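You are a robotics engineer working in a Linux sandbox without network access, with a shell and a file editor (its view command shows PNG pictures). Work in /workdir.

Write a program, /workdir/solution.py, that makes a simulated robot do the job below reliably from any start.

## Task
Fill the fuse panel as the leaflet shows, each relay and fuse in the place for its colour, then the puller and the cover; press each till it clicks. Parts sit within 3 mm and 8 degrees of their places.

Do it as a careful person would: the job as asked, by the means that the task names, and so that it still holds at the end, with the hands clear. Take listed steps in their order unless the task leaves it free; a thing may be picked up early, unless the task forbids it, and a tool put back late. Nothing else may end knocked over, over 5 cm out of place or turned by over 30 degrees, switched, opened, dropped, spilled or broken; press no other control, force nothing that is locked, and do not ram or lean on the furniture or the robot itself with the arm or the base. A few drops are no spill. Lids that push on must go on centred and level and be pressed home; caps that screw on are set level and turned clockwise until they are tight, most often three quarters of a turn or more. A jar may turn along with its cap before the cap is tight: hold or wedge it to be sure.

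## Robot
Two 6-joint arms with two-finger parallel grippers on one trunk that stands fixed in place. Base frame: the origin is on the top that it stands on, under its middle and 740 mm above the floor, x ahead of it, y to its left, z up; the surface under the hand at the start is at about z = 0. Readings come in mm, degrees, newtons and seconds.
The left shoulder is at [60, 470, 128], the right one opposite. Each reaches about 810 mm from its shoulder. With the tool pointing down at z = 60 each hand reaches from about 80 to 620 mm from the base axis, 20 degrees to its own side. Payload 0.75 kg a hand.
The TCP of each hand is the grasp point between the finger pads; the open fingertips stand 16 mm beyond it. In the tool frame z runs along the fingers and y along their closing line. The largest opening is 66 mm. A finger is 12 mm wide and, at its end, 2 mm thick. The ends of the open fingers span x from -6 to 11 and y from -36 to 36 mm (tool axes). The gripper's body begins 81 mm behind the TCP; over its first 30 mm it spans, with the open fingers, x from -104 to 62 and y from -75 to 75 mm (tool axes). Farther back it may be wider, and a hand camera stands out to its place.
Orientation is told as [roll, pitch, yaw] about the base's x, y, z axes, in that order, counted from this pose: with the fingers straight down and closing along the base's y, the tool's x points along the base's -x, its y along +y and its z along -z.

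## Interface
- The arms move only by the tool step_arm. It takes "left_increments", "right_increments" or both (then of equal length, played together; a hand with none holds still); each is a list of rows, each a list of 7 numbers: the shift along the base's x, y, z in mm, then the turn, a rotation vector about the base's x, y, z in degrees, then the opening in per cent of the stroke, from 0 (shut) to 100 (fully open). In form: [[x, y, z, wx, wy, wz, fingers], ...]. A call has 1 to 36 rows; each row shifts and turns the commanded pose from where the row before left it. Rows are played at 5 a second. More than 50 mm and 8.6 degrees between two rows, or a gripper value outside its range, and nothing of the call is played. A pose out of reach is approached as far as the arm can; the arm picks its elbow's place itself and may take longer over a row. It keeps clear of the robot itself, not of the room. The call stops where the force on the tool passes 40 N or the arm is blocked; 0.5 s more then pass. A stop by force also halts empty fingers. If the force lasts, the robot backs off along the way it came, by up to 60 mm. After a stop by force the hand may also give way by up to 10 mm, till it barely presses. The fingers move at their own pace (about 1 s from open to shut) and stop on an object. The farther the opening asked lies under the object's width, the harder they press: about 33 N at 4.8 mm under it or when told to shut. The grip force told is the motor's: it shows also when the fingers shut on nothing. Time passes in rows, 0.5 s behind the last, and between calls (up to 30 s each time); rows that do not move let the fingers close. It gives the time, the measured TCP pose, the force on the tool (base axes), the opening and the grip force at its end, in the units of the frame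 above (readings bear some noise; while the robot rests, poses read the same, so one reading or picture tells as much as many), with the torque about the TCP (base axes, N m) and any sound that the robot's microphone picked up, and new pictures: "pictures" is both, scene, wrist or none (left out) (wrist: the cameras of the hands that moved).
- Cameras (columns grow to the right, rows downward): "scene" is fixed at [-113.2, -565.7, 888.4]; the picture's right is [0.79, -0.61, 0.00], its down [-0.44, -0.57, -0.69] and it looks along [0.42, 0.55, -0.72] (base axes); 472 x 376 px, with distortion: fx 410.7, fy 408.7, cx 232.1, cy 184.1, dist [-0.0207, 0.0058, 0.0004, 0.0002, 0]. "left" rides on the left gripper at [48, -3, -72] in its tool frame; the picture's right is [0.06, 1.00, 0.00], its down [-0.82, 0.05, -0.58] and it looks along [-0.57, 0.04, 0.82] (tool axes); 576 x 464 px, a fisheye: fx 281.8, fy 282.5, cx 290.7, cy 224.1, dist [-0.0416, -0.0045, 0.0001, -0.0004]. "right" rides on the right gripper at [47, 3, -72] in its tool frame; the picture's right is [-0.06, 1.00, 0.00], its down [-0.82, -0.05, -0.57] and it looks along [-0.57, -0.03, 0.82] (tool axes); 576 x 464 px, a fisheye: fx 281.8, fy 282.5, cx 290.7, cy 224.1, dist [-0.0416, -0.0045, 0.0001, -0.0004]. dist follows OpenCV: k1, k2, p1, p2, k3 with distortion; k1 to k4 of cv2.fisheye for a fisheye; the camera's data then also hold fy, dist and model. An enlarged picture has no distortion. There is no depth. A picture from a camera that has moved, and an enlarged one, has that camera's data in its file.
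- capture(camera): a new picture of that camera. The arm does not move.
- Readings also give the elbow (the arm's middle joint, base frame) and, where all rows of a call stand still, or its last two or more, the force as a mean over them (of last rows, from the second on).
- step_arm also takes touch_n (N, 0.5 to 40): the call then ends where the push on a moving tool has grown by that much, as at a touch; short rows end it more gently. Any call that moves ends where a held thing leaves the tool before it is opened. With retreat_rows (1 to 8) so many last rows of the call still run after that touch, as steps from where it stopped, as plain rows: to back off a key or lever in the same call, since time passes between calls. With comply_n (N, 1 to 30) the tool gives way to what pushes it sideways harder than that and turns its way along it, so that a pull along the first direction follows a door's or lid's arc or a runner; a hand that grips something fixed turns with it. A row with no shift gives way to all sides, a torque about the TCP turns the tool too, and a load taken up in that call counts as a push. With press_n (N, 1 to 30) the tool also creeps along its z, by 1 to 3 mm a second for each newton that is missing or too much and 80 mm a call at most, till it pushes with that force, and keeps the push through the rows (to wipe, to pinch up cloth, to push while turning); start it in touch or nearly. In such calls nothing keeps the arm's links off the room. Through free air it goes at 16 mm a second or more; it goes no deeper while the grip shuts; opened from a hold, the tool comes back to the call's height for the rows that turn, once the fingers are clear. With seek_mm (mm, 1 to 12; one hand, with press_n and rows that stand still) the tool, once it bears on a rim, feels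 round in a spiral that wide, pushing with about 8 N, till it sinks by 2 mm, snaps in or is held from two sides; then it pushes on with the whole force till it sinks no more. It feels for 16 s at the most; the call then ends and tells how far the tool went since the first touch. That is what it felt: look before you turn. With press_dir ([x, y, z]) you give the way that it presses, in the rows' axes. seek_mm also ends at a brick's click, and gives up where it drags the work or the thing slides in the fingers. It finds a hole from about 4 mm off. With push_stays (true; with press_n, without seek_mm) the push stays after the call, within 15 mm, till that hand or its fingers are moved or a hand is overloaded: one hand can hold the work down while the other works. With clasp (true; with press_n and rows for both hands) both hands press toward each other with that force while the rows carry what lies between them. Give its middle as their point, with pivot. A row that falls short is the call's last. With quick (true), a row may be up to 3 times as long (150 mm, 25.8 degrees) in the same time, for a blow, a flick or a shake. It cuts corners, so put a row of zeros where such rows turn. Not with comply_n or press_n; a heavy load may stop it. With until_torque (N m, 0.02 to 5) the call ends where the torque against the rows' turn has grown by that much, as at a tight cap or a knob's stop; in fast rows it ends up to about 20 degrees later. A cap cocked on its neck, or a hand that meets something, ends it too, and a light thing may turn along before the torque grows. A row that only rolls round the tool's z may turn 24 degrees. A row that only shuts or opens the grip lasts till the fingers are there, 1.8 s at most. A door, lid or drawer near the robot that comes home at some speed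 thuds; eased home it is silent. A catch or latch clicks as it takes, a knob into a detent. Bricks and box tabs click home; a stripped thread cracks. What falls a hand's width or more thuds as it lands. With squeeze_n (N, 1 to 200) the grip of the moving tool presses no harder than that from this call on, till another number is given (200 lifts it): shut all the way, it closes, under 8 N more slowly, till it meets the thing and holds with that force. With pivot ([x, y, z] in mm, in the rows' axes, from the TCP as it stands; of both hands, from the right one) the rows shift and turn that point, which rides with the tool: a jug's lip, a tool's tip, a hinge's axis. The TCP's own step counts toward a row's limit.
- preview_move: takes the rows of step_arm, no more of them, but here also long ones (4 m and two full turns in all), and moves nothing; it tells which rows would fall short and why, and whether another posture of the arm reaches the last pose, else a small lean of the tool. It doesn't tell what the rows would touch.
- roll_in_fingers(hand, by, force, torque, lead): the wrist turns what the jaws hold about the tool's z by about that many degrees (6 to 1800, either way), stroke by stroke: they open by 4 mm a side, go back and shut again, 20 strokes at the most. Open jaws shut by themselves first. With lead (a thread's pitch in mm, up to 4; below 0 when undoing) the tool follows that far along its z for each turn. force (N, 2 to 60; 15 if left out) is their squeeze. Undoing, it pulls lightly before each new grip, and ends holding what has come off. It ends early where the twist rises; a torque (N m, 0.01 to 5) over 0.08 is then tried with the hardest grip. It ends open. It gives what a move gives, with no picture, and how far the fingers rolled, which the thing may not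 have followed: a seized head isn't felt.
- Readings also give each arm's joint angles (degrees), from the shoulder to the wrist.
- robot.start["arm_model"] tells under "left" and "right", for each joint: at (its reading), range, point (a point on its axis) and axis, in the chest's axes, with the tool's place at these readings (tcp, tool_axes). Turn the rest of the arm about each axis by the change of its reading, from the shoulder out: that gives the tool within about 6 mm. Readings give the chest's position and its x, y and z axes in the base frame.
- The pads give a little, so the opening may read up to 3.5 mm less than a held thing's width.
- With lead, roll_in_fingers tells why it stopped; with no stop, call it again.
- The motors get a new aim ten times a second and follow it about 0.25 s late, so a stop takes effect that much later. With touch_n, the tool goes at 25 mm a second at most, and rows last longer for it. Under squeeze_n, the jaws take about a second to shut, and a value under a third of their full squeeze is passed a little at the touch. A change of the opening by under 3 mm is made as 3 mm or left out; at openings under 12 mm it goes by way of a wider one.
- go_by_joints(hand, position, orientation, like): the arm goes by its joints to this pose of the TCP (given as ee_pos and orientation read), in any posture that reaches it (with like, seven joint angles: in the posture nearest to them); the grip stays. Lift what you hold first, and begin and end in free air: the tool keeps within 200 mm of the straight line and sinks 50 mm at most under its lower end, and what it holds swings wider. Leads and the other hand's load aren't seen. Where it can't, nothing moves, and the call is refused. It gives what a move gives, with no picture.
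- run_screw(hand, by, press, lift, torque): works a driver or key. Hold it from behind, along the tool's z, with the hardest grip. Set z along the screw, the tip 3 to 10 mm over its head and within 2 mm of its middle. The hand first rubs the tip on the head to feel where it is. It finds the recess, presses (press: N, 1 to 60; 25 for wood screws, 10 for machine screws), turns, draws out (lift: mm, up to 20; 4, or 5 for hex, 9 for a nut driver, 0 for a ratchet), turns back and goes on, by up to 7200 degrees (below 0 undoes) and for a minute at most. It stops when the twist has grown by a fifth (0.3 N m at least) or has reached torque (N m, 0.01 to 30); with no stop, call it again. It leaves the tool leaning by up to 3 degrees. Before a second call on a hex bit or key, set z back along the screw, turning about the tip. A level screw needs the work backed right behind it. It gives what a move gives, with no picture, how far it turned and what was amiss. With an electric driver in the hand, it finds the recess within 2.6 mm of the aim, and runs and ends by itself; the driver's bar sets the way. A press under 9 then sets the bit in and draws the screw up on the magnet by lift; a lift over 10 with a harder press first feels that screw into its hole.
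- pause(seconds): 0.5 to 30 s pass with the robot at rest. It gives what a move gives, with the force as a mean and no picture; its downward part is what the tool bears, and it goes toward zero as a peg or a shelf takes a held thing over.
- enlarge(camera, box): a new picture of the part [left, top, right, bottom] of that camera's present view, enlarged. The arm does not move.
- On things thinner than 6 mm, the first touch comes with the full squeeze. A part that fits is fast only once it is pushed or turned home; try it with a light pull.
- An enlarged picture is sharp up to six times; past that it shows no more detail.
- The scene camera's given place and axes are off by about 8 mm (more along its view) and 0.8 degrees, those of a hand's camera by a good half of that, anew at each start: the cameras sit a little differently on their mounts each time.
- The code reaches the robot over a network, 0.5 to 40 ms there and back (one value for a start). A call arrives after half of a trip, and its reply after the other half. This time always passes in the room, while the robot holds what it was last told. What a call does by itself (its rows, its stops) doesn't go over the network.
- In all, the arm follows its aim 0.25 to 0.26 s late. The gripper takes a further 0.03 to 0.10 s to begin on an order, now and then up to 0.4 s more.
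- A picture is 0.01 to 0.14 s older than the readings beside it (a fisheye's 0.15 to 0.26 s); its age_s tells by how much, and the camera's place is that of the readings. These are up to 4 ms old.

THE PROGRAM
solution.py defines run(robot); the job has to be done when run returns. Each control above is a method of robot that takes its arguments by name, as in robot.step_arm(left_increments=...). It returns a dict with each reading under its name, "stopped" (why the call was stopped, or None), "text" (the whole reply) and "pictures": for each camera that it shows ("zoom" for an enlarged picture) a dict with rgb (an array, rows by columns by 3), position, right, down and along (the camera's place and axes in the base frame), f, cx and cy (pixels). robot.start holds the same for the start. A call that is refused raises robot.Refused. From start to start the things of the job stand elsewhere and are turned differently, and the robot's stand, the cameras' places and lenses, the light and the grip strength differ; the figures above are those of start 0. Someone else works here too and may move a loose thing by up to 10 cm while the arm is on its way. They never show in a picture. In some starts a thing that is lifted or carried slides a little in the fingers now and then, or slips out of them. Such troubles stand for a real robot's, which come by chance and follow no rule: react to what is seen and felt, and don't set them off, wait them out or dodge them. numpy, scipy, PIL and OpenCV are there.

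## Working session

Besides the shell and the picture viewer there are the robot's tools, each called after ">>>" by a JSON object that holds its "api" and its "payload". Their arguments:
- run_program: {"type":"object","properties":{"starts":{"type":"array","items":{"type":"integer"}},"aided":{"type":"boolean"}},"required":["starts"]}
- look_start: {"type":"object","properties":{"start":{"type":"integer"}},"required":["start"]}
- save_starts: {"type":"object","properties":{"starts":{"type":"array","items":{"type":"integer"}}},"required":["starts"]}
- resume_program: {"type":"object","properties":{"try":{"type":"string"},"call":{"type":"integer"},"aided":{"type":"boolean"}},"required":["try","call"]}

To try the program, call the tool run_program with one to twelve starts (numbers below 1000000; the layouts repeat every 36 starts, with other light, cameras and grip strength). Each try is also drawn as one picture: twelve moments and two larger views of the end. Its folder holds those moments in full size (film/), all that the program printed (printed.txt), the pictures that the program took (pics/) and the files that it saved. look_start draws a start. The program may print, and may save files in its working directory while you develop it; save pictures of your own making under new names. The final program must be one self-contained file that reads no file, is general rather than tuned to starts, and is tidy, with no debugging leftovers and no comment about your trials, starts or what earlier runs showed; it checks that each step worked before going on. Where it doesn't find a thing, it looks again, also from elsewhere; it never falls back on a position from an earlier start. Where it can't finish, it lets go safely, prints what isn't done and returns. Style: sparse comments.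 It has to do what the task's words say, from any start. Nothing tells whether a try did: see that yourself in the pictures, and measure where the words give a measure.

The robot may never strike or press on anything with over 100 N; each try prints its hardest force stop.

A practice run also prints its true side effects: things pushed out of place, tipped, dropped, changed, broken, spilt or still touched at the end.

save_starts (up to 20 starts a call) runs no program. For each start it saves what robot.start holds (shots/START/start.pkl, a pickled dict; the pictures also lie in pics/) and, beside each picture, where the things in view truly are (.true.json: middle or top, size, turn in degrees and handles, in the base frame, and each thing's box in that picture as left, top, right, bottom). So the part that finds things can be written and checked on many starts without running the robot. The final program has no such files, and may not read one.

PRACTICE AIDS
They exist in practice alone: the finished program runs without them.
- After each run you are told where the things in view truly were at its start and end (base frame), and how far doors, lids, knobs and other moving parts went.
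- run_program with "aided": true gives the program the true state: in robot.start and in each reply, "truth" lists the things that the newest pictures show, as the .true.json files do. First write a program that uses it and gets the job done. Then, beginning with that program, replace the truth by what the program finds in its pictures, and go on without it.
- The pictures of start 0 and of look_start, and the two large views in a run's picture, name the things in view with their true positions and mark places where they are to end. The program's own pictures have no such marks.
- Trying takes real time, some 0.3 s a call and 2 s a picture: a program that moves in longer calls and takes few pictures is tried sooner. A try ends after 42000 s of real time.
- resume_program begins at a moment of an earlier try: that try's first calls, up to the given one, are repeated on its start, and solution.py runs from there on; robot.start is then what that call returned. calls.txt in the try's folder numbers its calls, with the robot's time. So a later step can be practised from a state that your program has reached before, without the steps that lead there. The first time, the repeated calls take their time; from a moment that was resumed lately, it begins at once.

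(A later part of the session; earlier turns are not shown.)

>>> {"api": "run_program", "payload": {"starts": [11,0]}}

```text
start 11: the program ran to its end; ended at 1538 s after 1069 calls; force stops 0; side effects: none; picture: runs/020_start11/film.png
truly, at the start (base frame, mm): cube relay middle [392.0, -224.0, 14.0], turned 59.0 degrees; cube relay middle [479.0, 39.0, 14.0], turned 70.0 degrees; cube relay middle [355.0, -305.0, 14.0], turned 65.0 degrees; slim relay middle [471.0, -199.0, 8.0], turned 89.0 degrees; slim relay middle [189.0, 120.0, 8.0], turned -173.0 degrees; maxi fuse middle [195.0, 209.0, 4.0], turned -98.0 degrees; maxi fuse middle [101.0, 270.0, 4.0], turned -107.0 degrees; maxi fuse middle [343.0, 183.0, 10.0], turned -109.0 degrees; maxi fuse middle [460.0, 105.0, 4.0], turned -143.0 degrees; maxi fuse middle [427.0, 32.0, 4.0], turned 88.0 degrees; maxi fuse middle [189.0, -39.0, 4.0], turned -105.0 degrees; maxi fuse middle [170.0, 47.0, 4.0], turned 178.0 degrees; maxi fuse middle [340.0, 161.0, 10.0], turned 89.0 degrees; fuse puller middle [326.0, -192.0, 25.0], turned -86.0 degrees; panel cover middle [366.0, 430.0, 38.0], turned -158.0 degrees; spare fuse middle [325.0, 218.0, 21.0], turned -90.0 degrees
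truly, at the end (base frame, mm): cube relay middle [343.0, 29.0, 52.0], turned -90.0 degrees; cube relay middle [343.0, 68.0, 53.0], turned -90.0 degrees; cube relay middle [343.0, 107.0, 53.0], turned -90.0 degrees; slim relay middle [343.0, -3.0, 53.0], turned -89.0 degrees; slim relay middle [343.0, -29.0, 53.0], turned -90.0 degrees; maxi fuse middle [289.0, -20.0, 50.0], turned 90.0 degrees; maxi fuse middle [289.0, 90.0, 51.0], turned 90.0 degrees; maxi fuse middle [289.0, 68.0, 50.0], turned 90.0 degrees; maxi fuse middle [289.0, 46.0, 50.0], turned -90.0 degrees; maxi fuse middle [289.0, 24.0, 50.0], turned 90.0 degrees; maxi fuse middle [288.0, 2.0, 51.0], turned 90.0 degrees; maxi fuse middle [289.0, 112.0, 50.0], turned -90.0 degrees; maxi fuse middle [289.0, -42.0, 51.0], turned 90.0 degrees; fuse puller middle [326.0, -173.0, 20.0], turned 69.0 degrees; panel cover middle [366.0, 430.0, 38.0], turned -158.0 degrees; filter element middle [255.0, -420.0, 31.0], turned -90.0 degrees
grey cube: it does not lie as expected
orange fuse: it does not lie as expected
yellow fuse: it does not lie as expected
yellow fuse: it does not lie as expected
red fuse: it does not lie as expected
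white puller: it does not lie as expected
white puller: it does not lie as expected
white puller: it does not lie as expected
white puller: it does not lie as expected
white puller: it does not lie as expected
white puller: it sits badly in the fingers
white puller: it does not lie as expected
white puller: the white puller is not to be made out
Giving up: not all things are to be found. Not done: white puller, clear cover

start 0: the program ran to its end; ended at 1446 s after 996 calls; force stops 31, the hardest at 69 N; side effects: none; picture: runs/020_start0/film.png
truly, at the start (base frame, mm): cube relay middle [358.0, -73.0, 14.0], turned -9.0 degrees; cube relay middle [184.0, 73.0, 14.0], turned -81.0 degrees; cube relay middle [375.0, -182.0, 14.0], turned 4.0 degrees; slim relay middle [447.0, -7.0, 8.0], turned -70.0 degrees; slim relay middle [444.0, 69.0, 8.0], turned -119.0 degrees; maxi fuse middle [194.0, 184.0, 4.0], turned 137.0 degrees; maxi fuse middle [208.0, 126.0, 4.0], turned -42.0 degrees; maxi fuse middle [458.0, 130.0, 4.0], turned 3.0 degrees; maxi fuse middle [220.0, 449.0, 4.0], turned -51.0 degrees; maxi fuse middle [232.0, 249.0, 4.0], turned -95.0 degrees; maxi fuse middle [489.0, 226.0, 4.0], turned 23.0 degrees; maxi fuse middle [131.0, 237.0, 4.0], turned -169.0 degrees; maxi fuse middle [459.0, 345.0, 4.0], turned -113.0 degrees; fuse puller middle [266.0, -118.0, 25.0], turned -93.0 degrees; panel cover middle [361.0, 532.0, 38.0], turned 74.0 degrees; spare fuse middle [325.0, 318.0, 21.0], turned -90.0 degrees
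truly, at the end (base frame, mm): cube relay middle [343.0, 129.0, 52.0], turned -89.0 degrees; cube relay middle [343.0, 168.0, 52.0], turned -89.0 degrees; cube relay middle [343.0, 207.0, 52.0], turned -89.0 degrees; slim relay middle [343.0, 97.0, 53.0], turned -89.0 degrees; slim relay middle [343.0, 72.0, 52.0], turned -89.0 degrees; maxi fuse middle [289.0, 212.0, 50.0], turned -90.0 degrees; maxi fuse middle [289.0, 190.0, 50.0], turned 90.0 degrees; maxi fuse middle [289.0, 168.0, 50.0], turned 90.0 degrees; maxi fuse middle [289.0, 58.0, 50.0], turned 90.0 degrees; maxi fuse middle [289.0, 124.0, 50.0], turned 90.0 degrees; maxi fuse middle [288.0, 102.0, 51.0], turned 90.0 degrees; maxi fuse middle [289.0, 80.0, 50.0], turned -90.0 degrees; maxi fuse middle [289.0, 146.0, 50.0], turned -90.0 degrees; fuse puller middle [343.0, 50.0, 53.0], turned -89.0 degrees; panel cover middle [350.0, 89.0, 88.0], turned 3.0 degrees; filter element middle [255.0, -320.0, 31.0], turned -90.0 degrees
yellow fuse: it does not lie as expected
green fuse: it does not lie as expected
clear cover: the left hand was stopped: did not get there
the left hand was stopped: did not get there
clear cover: the left hand was stopped: did not get there
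clear cover: the left hand was stopped: left hand out of reach, approached as far as the arm can
clear cover: the left hand was stopped: stopped in row 3 (left hand): the force on the tool passed its limit at 64 N (the readings are from after the stop); the commanded pose is now the measured one
clear cover: the left hand was stopped: left hand out of reach, approached as far as the arm can
clear cover: the left hand was stopped: left hand out of reach, approached as far as the arm can
clear cover: the left hand was stopped: stopped in row 4 (left hand): the force on the tool passed its limit at 40 N (the readings are from after the stop); the commanded pose is now the measured one
clear cover: the left hand was stopped: left hand out of reach, approached as far as the arm can
clear cover: the left hand was stopped: left hand out of reach, approached as far as the arm can
clear cover: the left hand was stopped: left hand out of reach, approached as far as the arm can
clear cover: the left hand was stopped: left hand out of reach, approached as far as the arm can
clear cover: the left hand was stopped: left hand out of reach, approached as far as the arm can
clear cover: the left hand was stopped: left hand out of reach, approached as far as the arm can
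clear cover: the left hand was stopped: left hand out of reach, approached as far as the arm can
clear cover: the left hand was stopped: left hand out of reach, approached as far as the arm can
clear cover: the left hand was stopped: left hand out of reach, approached as far as the arm can
Giving up: the clear cover would not go in. Not done: clear cover
```

```bash
cd /workdir
grep -n "INSTALL\|END" runs/020_start0/trace.txt | cut -c1-110 | tail -4; awk '/INSTALL 13/{f=1} f' runs/020_start0/trace.txt | cut -c1-190 | head -75
```

```text
392:[665] INSTALL 12 ('fuse', 'green', -26, -77) t=1047 real=959 wait=915
430:[735] INSTALL 13 ('puller', 'white', 28, -85) t=1168 real=1066 wait=1017
454:[776] INSTALL 14 ('cover', 'clear', 0, 0) t=1214 real=1110 wait=1059
579:[957] END real=1302
[735] INSTALL 13 ('puller', 'white', 28, -85) t=1168 real=1066 wait=1017
[735]   examine white?[266, -118, 24]0.62
[738]     fit sight right 0.96 n211 [-1.2  1.3  0.1  0.2  0.1  0.2]
[739]     fit pullers right 1.00 n58 [ 0.2  0.4  0.3 -0.   0.1  1. ]
[739]     seen white[266, -118, 24]1.00
[739]   pick white[266, -118, 24]1.00 right axis 0 open+10 tilt 10 skew 0
[741]     fit pick right 0.82 n40 [-0.5  1.   2.1 -0.  -0.   0.1]
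[745]     line_up [-0.5 -0.5  0.6]
[747]     grip right 0.0 12.0 33.6 [1.  0.6 5. ]
[749]     fit look_in_hand right 0.66 n93 [ 0.7  0.7 -1.   0.9 -1.1  0.5]
[749]     fit look_in_hand right 0.71 n86 [ 0.4 -0.  -0.9 -0.2 -0.7 -0. ]
[749]   plug in right axis 0 depth 26.9 yaw 90
[751]     fit look_in_hand right 0.76 n94 [-0.3 -0.7  0.2 -1.1  0.5 -0.5]
[752]     fit sight right 0.83 n185 [-0.1  0.2  0.1  0.  -0.4 -0.1]
[760]     line_up [ 0.1  0.3 -1.3]
[762]     fit sight right 0.81 n156 [-0.   0.6 -0.2 -0.1  0.   0.3]
[766]     line_up [ 0.2  0.2 -0.8]
[768]     fit sight right 0.81 n148 [-0.2 -0.5  0.  -0.1 -0.   0. ]
[770]     push 6 [ 0.2 -0.1 -0.3 -0.1 -0.   0.2] [-3.6 -6.2  2.2] [] 
[771]     push 12 [ 0.2  0.  -0.5 -0.1 -0.3  0.3] [ 3.5  7.7 11.4] [] 
[772]     push 19 [ 0.2  0.  -0.7 -0.3 -0.7  0.5] [ 5.5 12.6 15.7] [] 
[773]     push 26 [ 0.3 -0.  -1.7 -0.4 -1.2  0.7] [ 8.2 15.7 23.8] ['snap'] 
[774]     push 0 [ 0.6 -0.2 -1.7 -0.4 -1.2  0.7] [ 4.4  8.4 -0.7] ['snap'] 
[776]   plugged True
[776] INSTALL 14 ('cover', 'clear', 0, 0) t=1214 real=1110 wait=1059
[776]   examine clear[545, -34, 29]0.00
[778]     fit sight right 0.00 n0 [0. 0. 0. 0. 0. 0.]
[778]     fit examine right 0.40 n215 [-9.  -3.5 -1.5 -0.4  0.3  1. ]
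[778]   examine clear[549, -43, 29]0.40
[780]     fit sight right 0.71 n123 [-5.5 -4.6 -2.6 -0.7  0.3  0.5]
[780]     fit examine right 0.44 n211 [ 0.7 -1.7 -0.5  0.9 -0.1  0.7]
[780]   examine clear[550, -42, 29]0.44
[783]     fit sight left 0.00 n0 [0. 0. 0. 0. 0. 0.]
[783]     fit examine left 0.47 n231 [-2.8 -1.1  1.2 -1.1  0.2 -0.7]
[802] survey 43 [313.6 135.7  -0.   -0.   -0.    0.4] [array([ 1.4, -0.3,  0.5, -2.7,  0.8,  0.5]), array([-0.1,  0. ,  0.3,  0.7, -0.4,  2.8])] carriers [array([211.3, -90.4]), array([321.3
[802]   examine clear[360, 538, 28]0.00
[804]     fit sight left 0.61 n46 [ 0.8  4.9 -7.2  0.8 -0.2  0. ]
[804]     fit examine left 0.93 n441 [-0.4  0.2  0.1  0.1 -0.5  0.1]
[804]   pick clear[360, 537, 29]0.93 left axis 1 open+10 tilt 0 skew 0
[806]     fit pick left 0.96 n181 [-0.8  0.9 -0.4  0.3 -0.5 -0.2]
[808]     line_up [0.1 0.2 1.1]
[810]     grip left 0.0 15.6 33.4 [1.3 1.1 4.5]
[812]     fit look_in_hand left 0.91 n222 [-0.7 -0.2  0.6 -0.2  0.1 -0.2]
[812]   plug in left axis 1 depth 14.6 yaw 1
[814]     fit look_in_hand left 0.85 n204 [ 0.2  1.3  0.1  1.1 -0.2 -0. ]
[815]     fit sight left 0.64 n313 [-0.3 -0.1 -0.2  0.1  0.1  0.1]
[823]     line_up [  2.3  -1.3 -31.7]
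[825]     fit sight left 0.62 n308 [-0.2 -0.   0.1  0.   0.   0. ]
[831]     STOPPED did not get there
[834]     STOPPED did not get there
[835]     line_up [  1.8  -2.8 -31.4]
[837]     fit sight left 0.65 n318 [ 0.1  0.2  0.   0.1 -0.   0. ]
[839]     STOPPED did not get there
[842]     STOPPED did not get there
[845]     STOPPED did not get there
[848]     STOPPED did not get there
[849]     line_up [  1.   -3.2 -31.5]
[851]     STOPPED did not get there
[851] TROUBLE the left hand was stopped: did not get there
[851]   recover
[853]     STOPPED did not get there
[856]     STOPPED did not get there
[857]   examine clear[688, 623, 61]0.60
[859]     STOPPED did not get there
[859] TROUBLE the left hand was stopped: did not get there
[859]   recover
[861]     STOPPED stopped in row 3 (left hand): the force on the tool passed its limit at 53 N (the readings are from after the stop); the commanded pose is now the measured one
[862]   examine clear[688, 623, 61]0.60
[864]     STOPPED left hand out of reach, approached as far as the arm can
[864] TROUBLE the left hand was stopped: left hand out of reach, approached as far as the arm can
[864]   recover
[866]     STOPPED did not get there
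[868]     STOPPED left hand out of reach, approached as far as the arm can
[869]   examine clear[688, 623, 61]0.60
[871]     STOPPED stopped in row 3 (left hand): the force on the tool passed its limit at 64 N (the readings are from after the stop); the commanded pose is now the measured one
```

View /workdir/runs/020_start0/film.png

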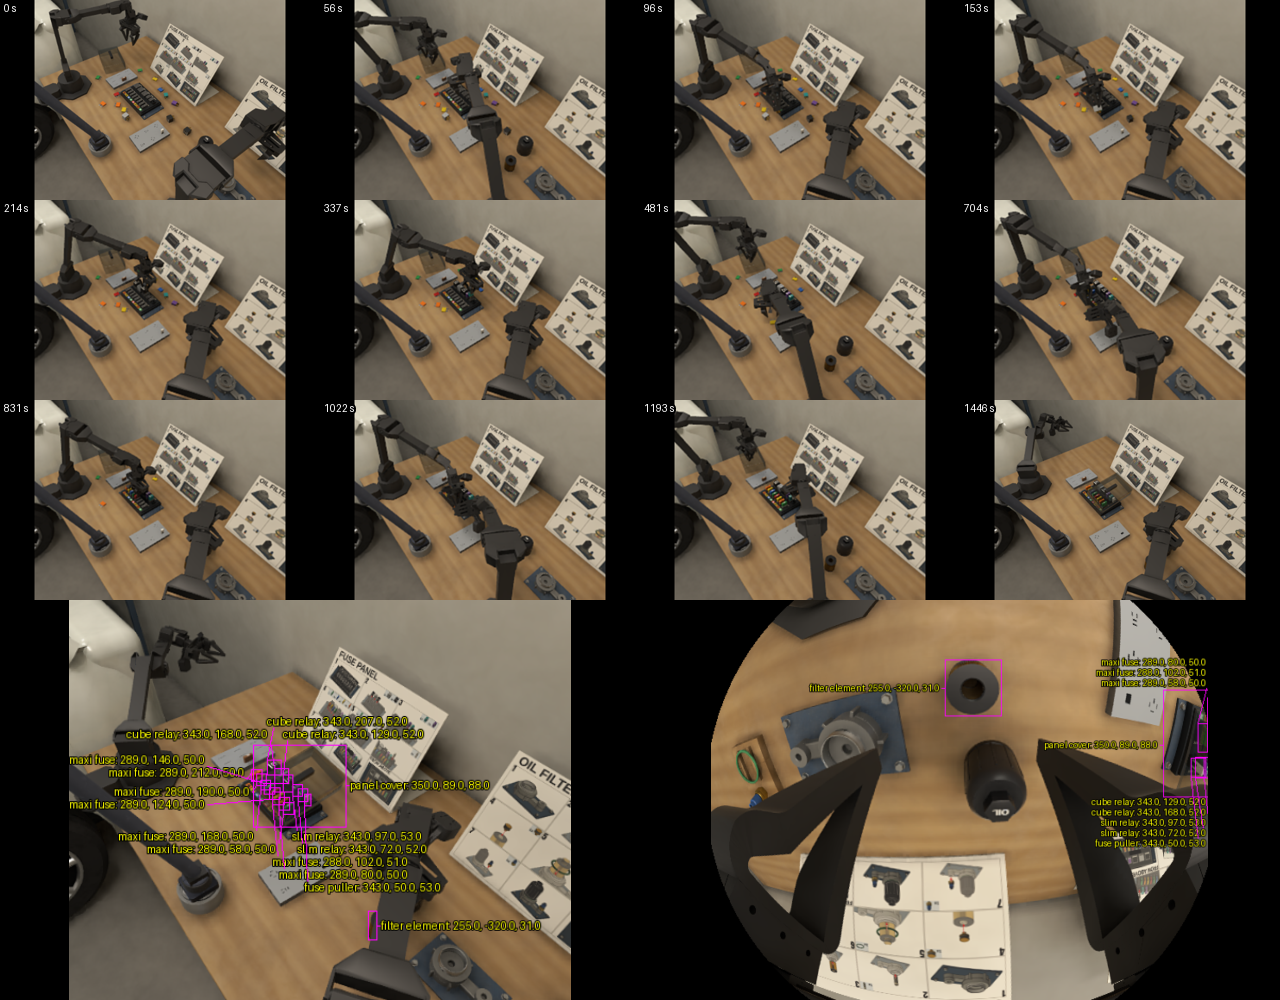

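```bash
cd /workdir && ls && wc -l src/*
```

```text
exp
pics
runs
shots
solution.py
src
start0
tools
v
   108 src/10_math.py
   250 src/20_fit.py
   127 src/30_shapes.py
   156 src/40_arm.py
   116 src/45_body.py
   108 src/50_scene.py
   146 src/55_map.py
   336 src/60_find.py
    55 src/70_plan.py
   216 src/75_grasp.py
   158 src/80_job.py
   288 src/90_work.py
  2064 total
```

```bash
cd /workdir && cat src/90_work.py
```

```text
# ---------------------------------------------------------------- the work

TRAVEL = {'cube': BLADE, 'slim': BLADE, 'fuse': BLADE, 'puller': 12.0, 'cover': DECK - LEDGE}  # from the mouth to the seat
SEAT_Z = {'cube': SOCKET_TOP, 'slim': SOCKET_TOP, 'fuse': SOCKET_TOP, 'puller': SOCKET_TOP - 12, 'cover': LEDGE}


def around(at, kind, margin):
    """Points for an enlarged view of a part, or of the cover's handle."""
    b = HANDLE if kind == 'cover' else gripped_box(kind, 2 * bool(BLADES[kind]))
    return apply(at, corners(b + [[-margin], [margin]]))


def stripe_turn(view, kind, at):
    """The turn about its axis that brings a relay's stripe to where it shows, and how plain that is."""
    band = np.array([[np.mean(KEYED[kind][0]), y, HEIGHT[kind]] for y in np.linspace(*KEYED[kind][1], 15)[1:-1]])
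    top = LATTICE * size_of(kind) * [0.8, 0.8, 0] + [0, 0, HEIGHT[kind]]
    plain = np.median(seen_on(view, view.smooth.mean(-1), apply(at, top)))
    angles = range(0, 360, 90 if kind == 'cube' else 180)
    marks = [np.percentile(np.abs(np.log((seen_on(view, view.smooth.mean(-1), apply(at @ turn(EZ, a), band)) + 9) / (plain + 9))), 25)
             for a in angles]
    return angles[np.argmax(marks)], max(marks) - sorted(marks)[-2]


class Fitter(Explorer):
    def install(self, kind, colour, x, y):
        """Brings a thing of this colour into its seat."""
        seat = self.scene.panel.at @ shift(x, y, SEAT_Z[kind])
        for thing in self.scene.loose:
            thing.fresh, thing.sights = False, []
        for _ in range(16):
            try:
                if self.bring(self.locate(kind, colour, seat), seat):
                    self.scene.seated.append(Thing(kind, colour, seat))
                    return
            except Trouble as trouble:
                print(f'{colour} {kind}: {trouble}')
                self.recover()
        raise Unfinished(f'the {colour} {kind} would not go in')

    def bring(self, thing, seat):
        """Takes a thing as far towards its seat as one go allows; tells whether it is in."""
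        plan = None if self.lies_on(thing) else best_grasp(thing, self.arms, seat, self.scene.relief(thing), thing.shunned)[1]
        if plan is None:
            thing, seat, plan = self.make_room(thing)
            if plan is None:
                return False
        self.pick(thing, *plan)
        for _ in range(6):
            hold = self.hold
            cost, step, plan = next_step(hold, self.other(hold.arm), seat, self.scene.relief())
            if cost == np.inf:
                break
            if step == 'set down':
                self.set_down(plan)
                return False
            if step == 'hand over':
                self.hand_over(*plan)
            else:
                hold.at = plan
                if self.plug_in(seat):
                    return True
        raise Trouble('it sits badly in the fingers')

    def lies_on(self, thing):
        """The loose parts that lie on this one."""
        points = apply(thing.at, BODY[thing.kind].mean(0) + 0.8 * LATTICE * size_of(thing.kind)) if thing.kind in BODY else None
        return [other for other in self.scene.loose if points is not None and other is not thing and other.sure
                and apart(other, thing) < 40 and other.middle()[2] > thing.middle()[2]
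                and Relief(other.blocks()).gap(points) < 0]

    def make_room(self, thing):
        """Looks again at what hems a thing in; gives a neighbour to put aside, and the plan to take it."""
        near = sorted((other for other in self.scene.loose if other is not thing and apart(other, thing) < 60),
                      key=lambda other: (other not in self.lies_on(thing), apart(other, thing)))
        for other in near:
            if not other.sure and len(other.sights) < 2:
                self.examine(other)
                return thing, None, None
            if not other.sure:
                self.scene.loose.remove(other)
                return thing, None, None
            if other.colour not in ('brown', 'white'):
                plan = best_grasp(other, self.arms, None, self.scene.relief(other), other.shunned)[1]
                if plan:
                    return other, None, plan
        thing.fresh = False
        thing.shunned.append(np.zeros((4, 4)))
        raise Trouble('there is no way to take it')

    # ---- taking and laying down

    def pick(self, thing, hold, grip, opening):
        body, arm, kind = self.body, hold.arm, thing.kind
        self.park(self.other(arm))
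        thing.fresh, arm.grip = False, opening
        self.go(arm, thing.at @ grip @ shift(z=-HOVER), rest=1)
        view = body.look(arm, around(thing.at, kind, 9))
        level = np.abs(thing.at[2, :3]).max() > 0.998
        cov = sway(shift(*thing.middle() + [0, 0, 40 * (kind == 'cover')]), thing.at, 2.5, [0.7, 0.7, 3] if level else 4)
        screens = view.fingers() + block_solids(blocks_of([*self.scene.carriers, *self.scene.seated]))
        fit = Fit(thing.shape, thing.at, cov, [view], screens, floor=0.03)
        tool = fit.at @ grip
        if fit.share < min(0.7, thing.merit - 0.12) or np.linalg.norm((tool - thing.at @ grip)[:3, 3]) > 11:
            thing.sure = kind == 'cover'
            raise Trouble('it does not lie as expected')
        thing.shunned.append(tool)
        thing.at, relief = fit.at, self.scene.relief()
        ways = [tool @ shift(z=-back) for back in (14, 20, 28, 36)]
        above = next((way for way in ways if relief.gap(apply(way, finger_points(opening)), 7) > 4), ways[-1])
        body.line_up(arm, above, tool, 1.2, 3)
        self.move(arm, arm.line(tool, 8))
        body.grip(arm, 0, squeeze_n=12 if hold.axis() == 2 else 200)
        if not -4.5 < arm.opening - hold.width() < 4:
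            body.grip(arm, max(opening, arm.opening + 6))
            self.move(arm, arm.line(above))
            raise Trouble('the fingers missed it')
        self.scene.forget(thing)
        self.hold, hold.origin = hold, tool
        self.lift(arm, 45, rest=1)
        self.look_in_hand(doubtful=True)

    def look_in_hand(self, doubtful=False):
        """Finds how the thing sits between the fingers; gives by how many mm and degrees that has changed."""
        hold = self.hold
        arm, kind, before = hold.arm, hold.kind, hold.at
        view = self.body.look(arm, None if kind == 'cover' else around(hold.pose(), kind, 9))
        view.at, screens, fits = arm.mount, finger_solids(arm.opening), []
        for wide in (1, 2.5):
            cov = sway(shift(*CONTACT), before, [2 * wide, 0.7, 2 * wide], [2, 4 * wide, 2])
            fits.append(Fit(hold.thing.shape, before, cov, [view], screens, floor=0.03))
            if doubtful and kind in BODY and fits[-1].share > 0.4:
                fits += fit_turned(kind, fits[-1].at, 1, 2, view, screens)[:1]
            fit = max(fits, key=lambda f: f.support + 4 * (f.at[:3, 2] @ before[:3, 2] > 0.7))
            if fit.share > 0.75:
                break
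        if fit.share < 0.5:
            raise Trouble('it is not to be made out between the fingers')
        hold.at = fit.at
        if kind in KEYED and lean(hold.at[:3, 2], -EZ) < 35:
            angle, plainness = stripe_turn(view, kind, hold.at)
            hold.at = hold.at @ turn(EZ, angle * (plainness > 0.1))
        change = twist(inv(before) @ hold.at)
        return np.linalg.norm(change[:3]) + np.linalg.norm(change[3:]) / DEG

    def set_down(self, tool):
        hold, arm = self.hold, self.hold.arm
        self.park(self.other(arm))
        self.go(arm, shift(z=30) @ tool)
        self.move(arm, arm.line(tool, 8))
        self.hold = None
        self.body.grip(arm, hold.width() + 9)
        thing = hold.thing
        thing.at, thing.fresh, thing.merit, thing.sights, thing.shunned = tool @ hold.at, True, 0.9, [], thing.shunned[:-1]
        self.scene.remember(thing)
        self.move(arm, arm.line(arm.true() @ shift(z=-40)))

    def hand_over(self, place, taken):
        body, hold = self.body, self.hold
        giver, taker, depth = hold.arm, taken.arm, DEPTH[hold.kind]
        giver.correct()
        self.go(giver, place @ inv(hold.at), rest=1)
        if self.look_in_hand() > 7:
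            return
        place, taker.grip = hold.pose(), taken.width() + 10
        tool = place @ inv(taken.at)
        self.go(taker, tool @ shift(z=-depth - 65))
        self.move(taker, taker.line(tool @ shift(z=-depth - 18)), rest=1)
        view = body.look(taker, around(place, hold.kind, 12))
        screens = view.fingers() + placed(giver.true(), finger_solids(giver.opening))
        fit = Fit(hold.thing.shape, place, spread([3, 3, 1.5], 1), [view], screens, floor=0.03)
        if fit.share > 0.55:
            tool = fit.at @ inv(taken.at)
        body.line_up(taker, tool @ shift(z=-depth - 7), tool, 1.2, 3)
        self.move(taker, taker.line(tool, 8))
        body.grip(taker, 0, squeeze_n=200)
        if -4.5 < taker.opening - taken.width() < 3:
            self.hold, taken.origin = taken, None
            done = giver
        else:
            done = taker
        body.grip(done, (hold if done is giver else taken).width() + 10)
        self.move(done, done.line(done.true() @ shift(z=-65)))
        self.park(done)
        self.look_in_hand()

    # ---- plugging in

    def plug_in(self, seat):
        """Lowers the held thing into its seat and presses it home; tells whether it got in."""
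        body, hold = self.body, self.hold
        arm, travel = hold.arm, TRAVEL[hold.kind]

        def at(height):
            return seat @ shift(z=height) @ inv(hold.at)

        def height():
            return (inv(seat) @ hold.pose())[2, 3]

        self.park(self.other(arm))
        arm.correct()
        self.go(arm, at(travel + 16), rest=1)
        if self.look_in_hand() > 12:
            return False
        self.register(body.look(arm))
        for _ in range(2):
            body.line_up(arm, at(travel + 4), at(travel - 5), 0.8)
            self.register(body.look(arm), 1.5, 0.4)
            if np.linalg.norm((inv(seat) @ hold.pose())[:2, 3]) < 1:
                break
        else:
            body.line_up(arm, at(travel + 4), at(travel - 5), 0.8)
        body.heard.clear()
        self.move(arm, np.r_[arm.line(at(travel - 5), 4), arm.line(at(0), 4, arm.solve(at(travel - 5)))], rest=1)
        for force in (6, 12, 19, 26, 32):
            if body.heard or height() < -3 or (force > 12 and height() > travel - 3.5) or body.push(arm, arm.solve(at(0)), force):
                break
        entered = body.heard or height() < travel - 3.5
        body.push(arm, arm.q, 0)
        if not entered:
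            self.move(arm, arm.line(at(travel + 16)), rest=1)
            return False
        self.hold = None
        body.grip(arm, hold.release())
        self.lift(arm, 32)
        return bool(body.heard) or self.press_home(arm, hold.thing, seat)

    def press_home(self, arm, thing, seat):
        """Presses on the thing's top with shut fingers until it clicks."""
        body = self.body
        r = axes(-EZ, arm.true()[:3, 0]) if arm.room(pose(axes(-EZ, arm.true()[:3, 0]), arm.true()[:3, 3])) > 2 else arm.true()[:3, :3]
        tool = pose(r, apply(seat, [0, 0, HEIGHT[thing.kind]]) - r @ TIP)
        body.grip(arm, 0)
        body.line_up(arm, shift(z=12) @ tool, tool, 1)
        body.play({arm: arm.line(shift(z=2) @ tool, 4)})
        for force in (12, 20, 26, 32, 37, 44, 52):
            if body.heard or body.push(arm, arm.solve(tool), force):
                break
        body.push(arm, arm.q, 0)
        self.lift(arm, 30)
        if not body.heard:
            thing.at, thing.sure = seat, False
            self.scene.remember(thing)
            raise Trouble('it did not click')
        return True

    # ---- when something goes wrong

    def recover(self):
        """Frees both hands and brings them clear."""
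        hold = self.hold
        for arm in self.arms:
            if not self.holds(arm) and lean(arm.true()[:3, 2], -EZ) > 25:
                self.body.play({arm: arm.line(arm.true() @ shift(z=-40))})
        if hold and hold.arm.opening > 3:
            try:
                self.lift(hold.arm, 40)
                tool = setting_down(hold, self.arms, self.scene.relief())[1] if hold.kind in BODY else None
                self.set_down(next(t for t in (tool, hold.origin, upright(190, 0, 35)) if t is not None))
                hold.thing.fresh = False
            except Trouble as trouble:
                print(trouble)
        if self.hold:
            self.hold, thing = None, hold.thing
            self.body.grip(hold.arm, hold.width() + 10)
            place = hold.pose()[:3, 3] * [1, 1, 0]
            thing.at = shift(*place + self.scene.terrain().under(place) * EZ) @ (thing.at if thing.kind == 'cover' else np.eye(4))
            thing.sure, thing.fresh, thing.merit, thing.sights = thing.kind == 'cover', False, 0.6, []
            self.scene.remember(thing)
        for arm in self.arms:
            self.body.play({arm: arm.line(arm.true(raised(arm, arm.true(), 110)))})


def run(robot):
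    fitter, todo = Fitter(robot), [*SOCKETS, ('cover', 'clear', 0, 0)]
    try:
        while fitter.scene.panel is None:
            with contextlib.suppress(Trouble):
                fitter.survey()
        while todo:
            fitter.install(*todo[0])
            del todo[0]
    except Unfinished as reason:
        print(f'Giving up: {reason}. Not done:', ', '.join(f'{colour} {kind}' for kind, colour, _, _ in todo))
    for arm in fitter.arms:
        with contextlib.suppress(Trouble):
            fitter.park(arm)
```

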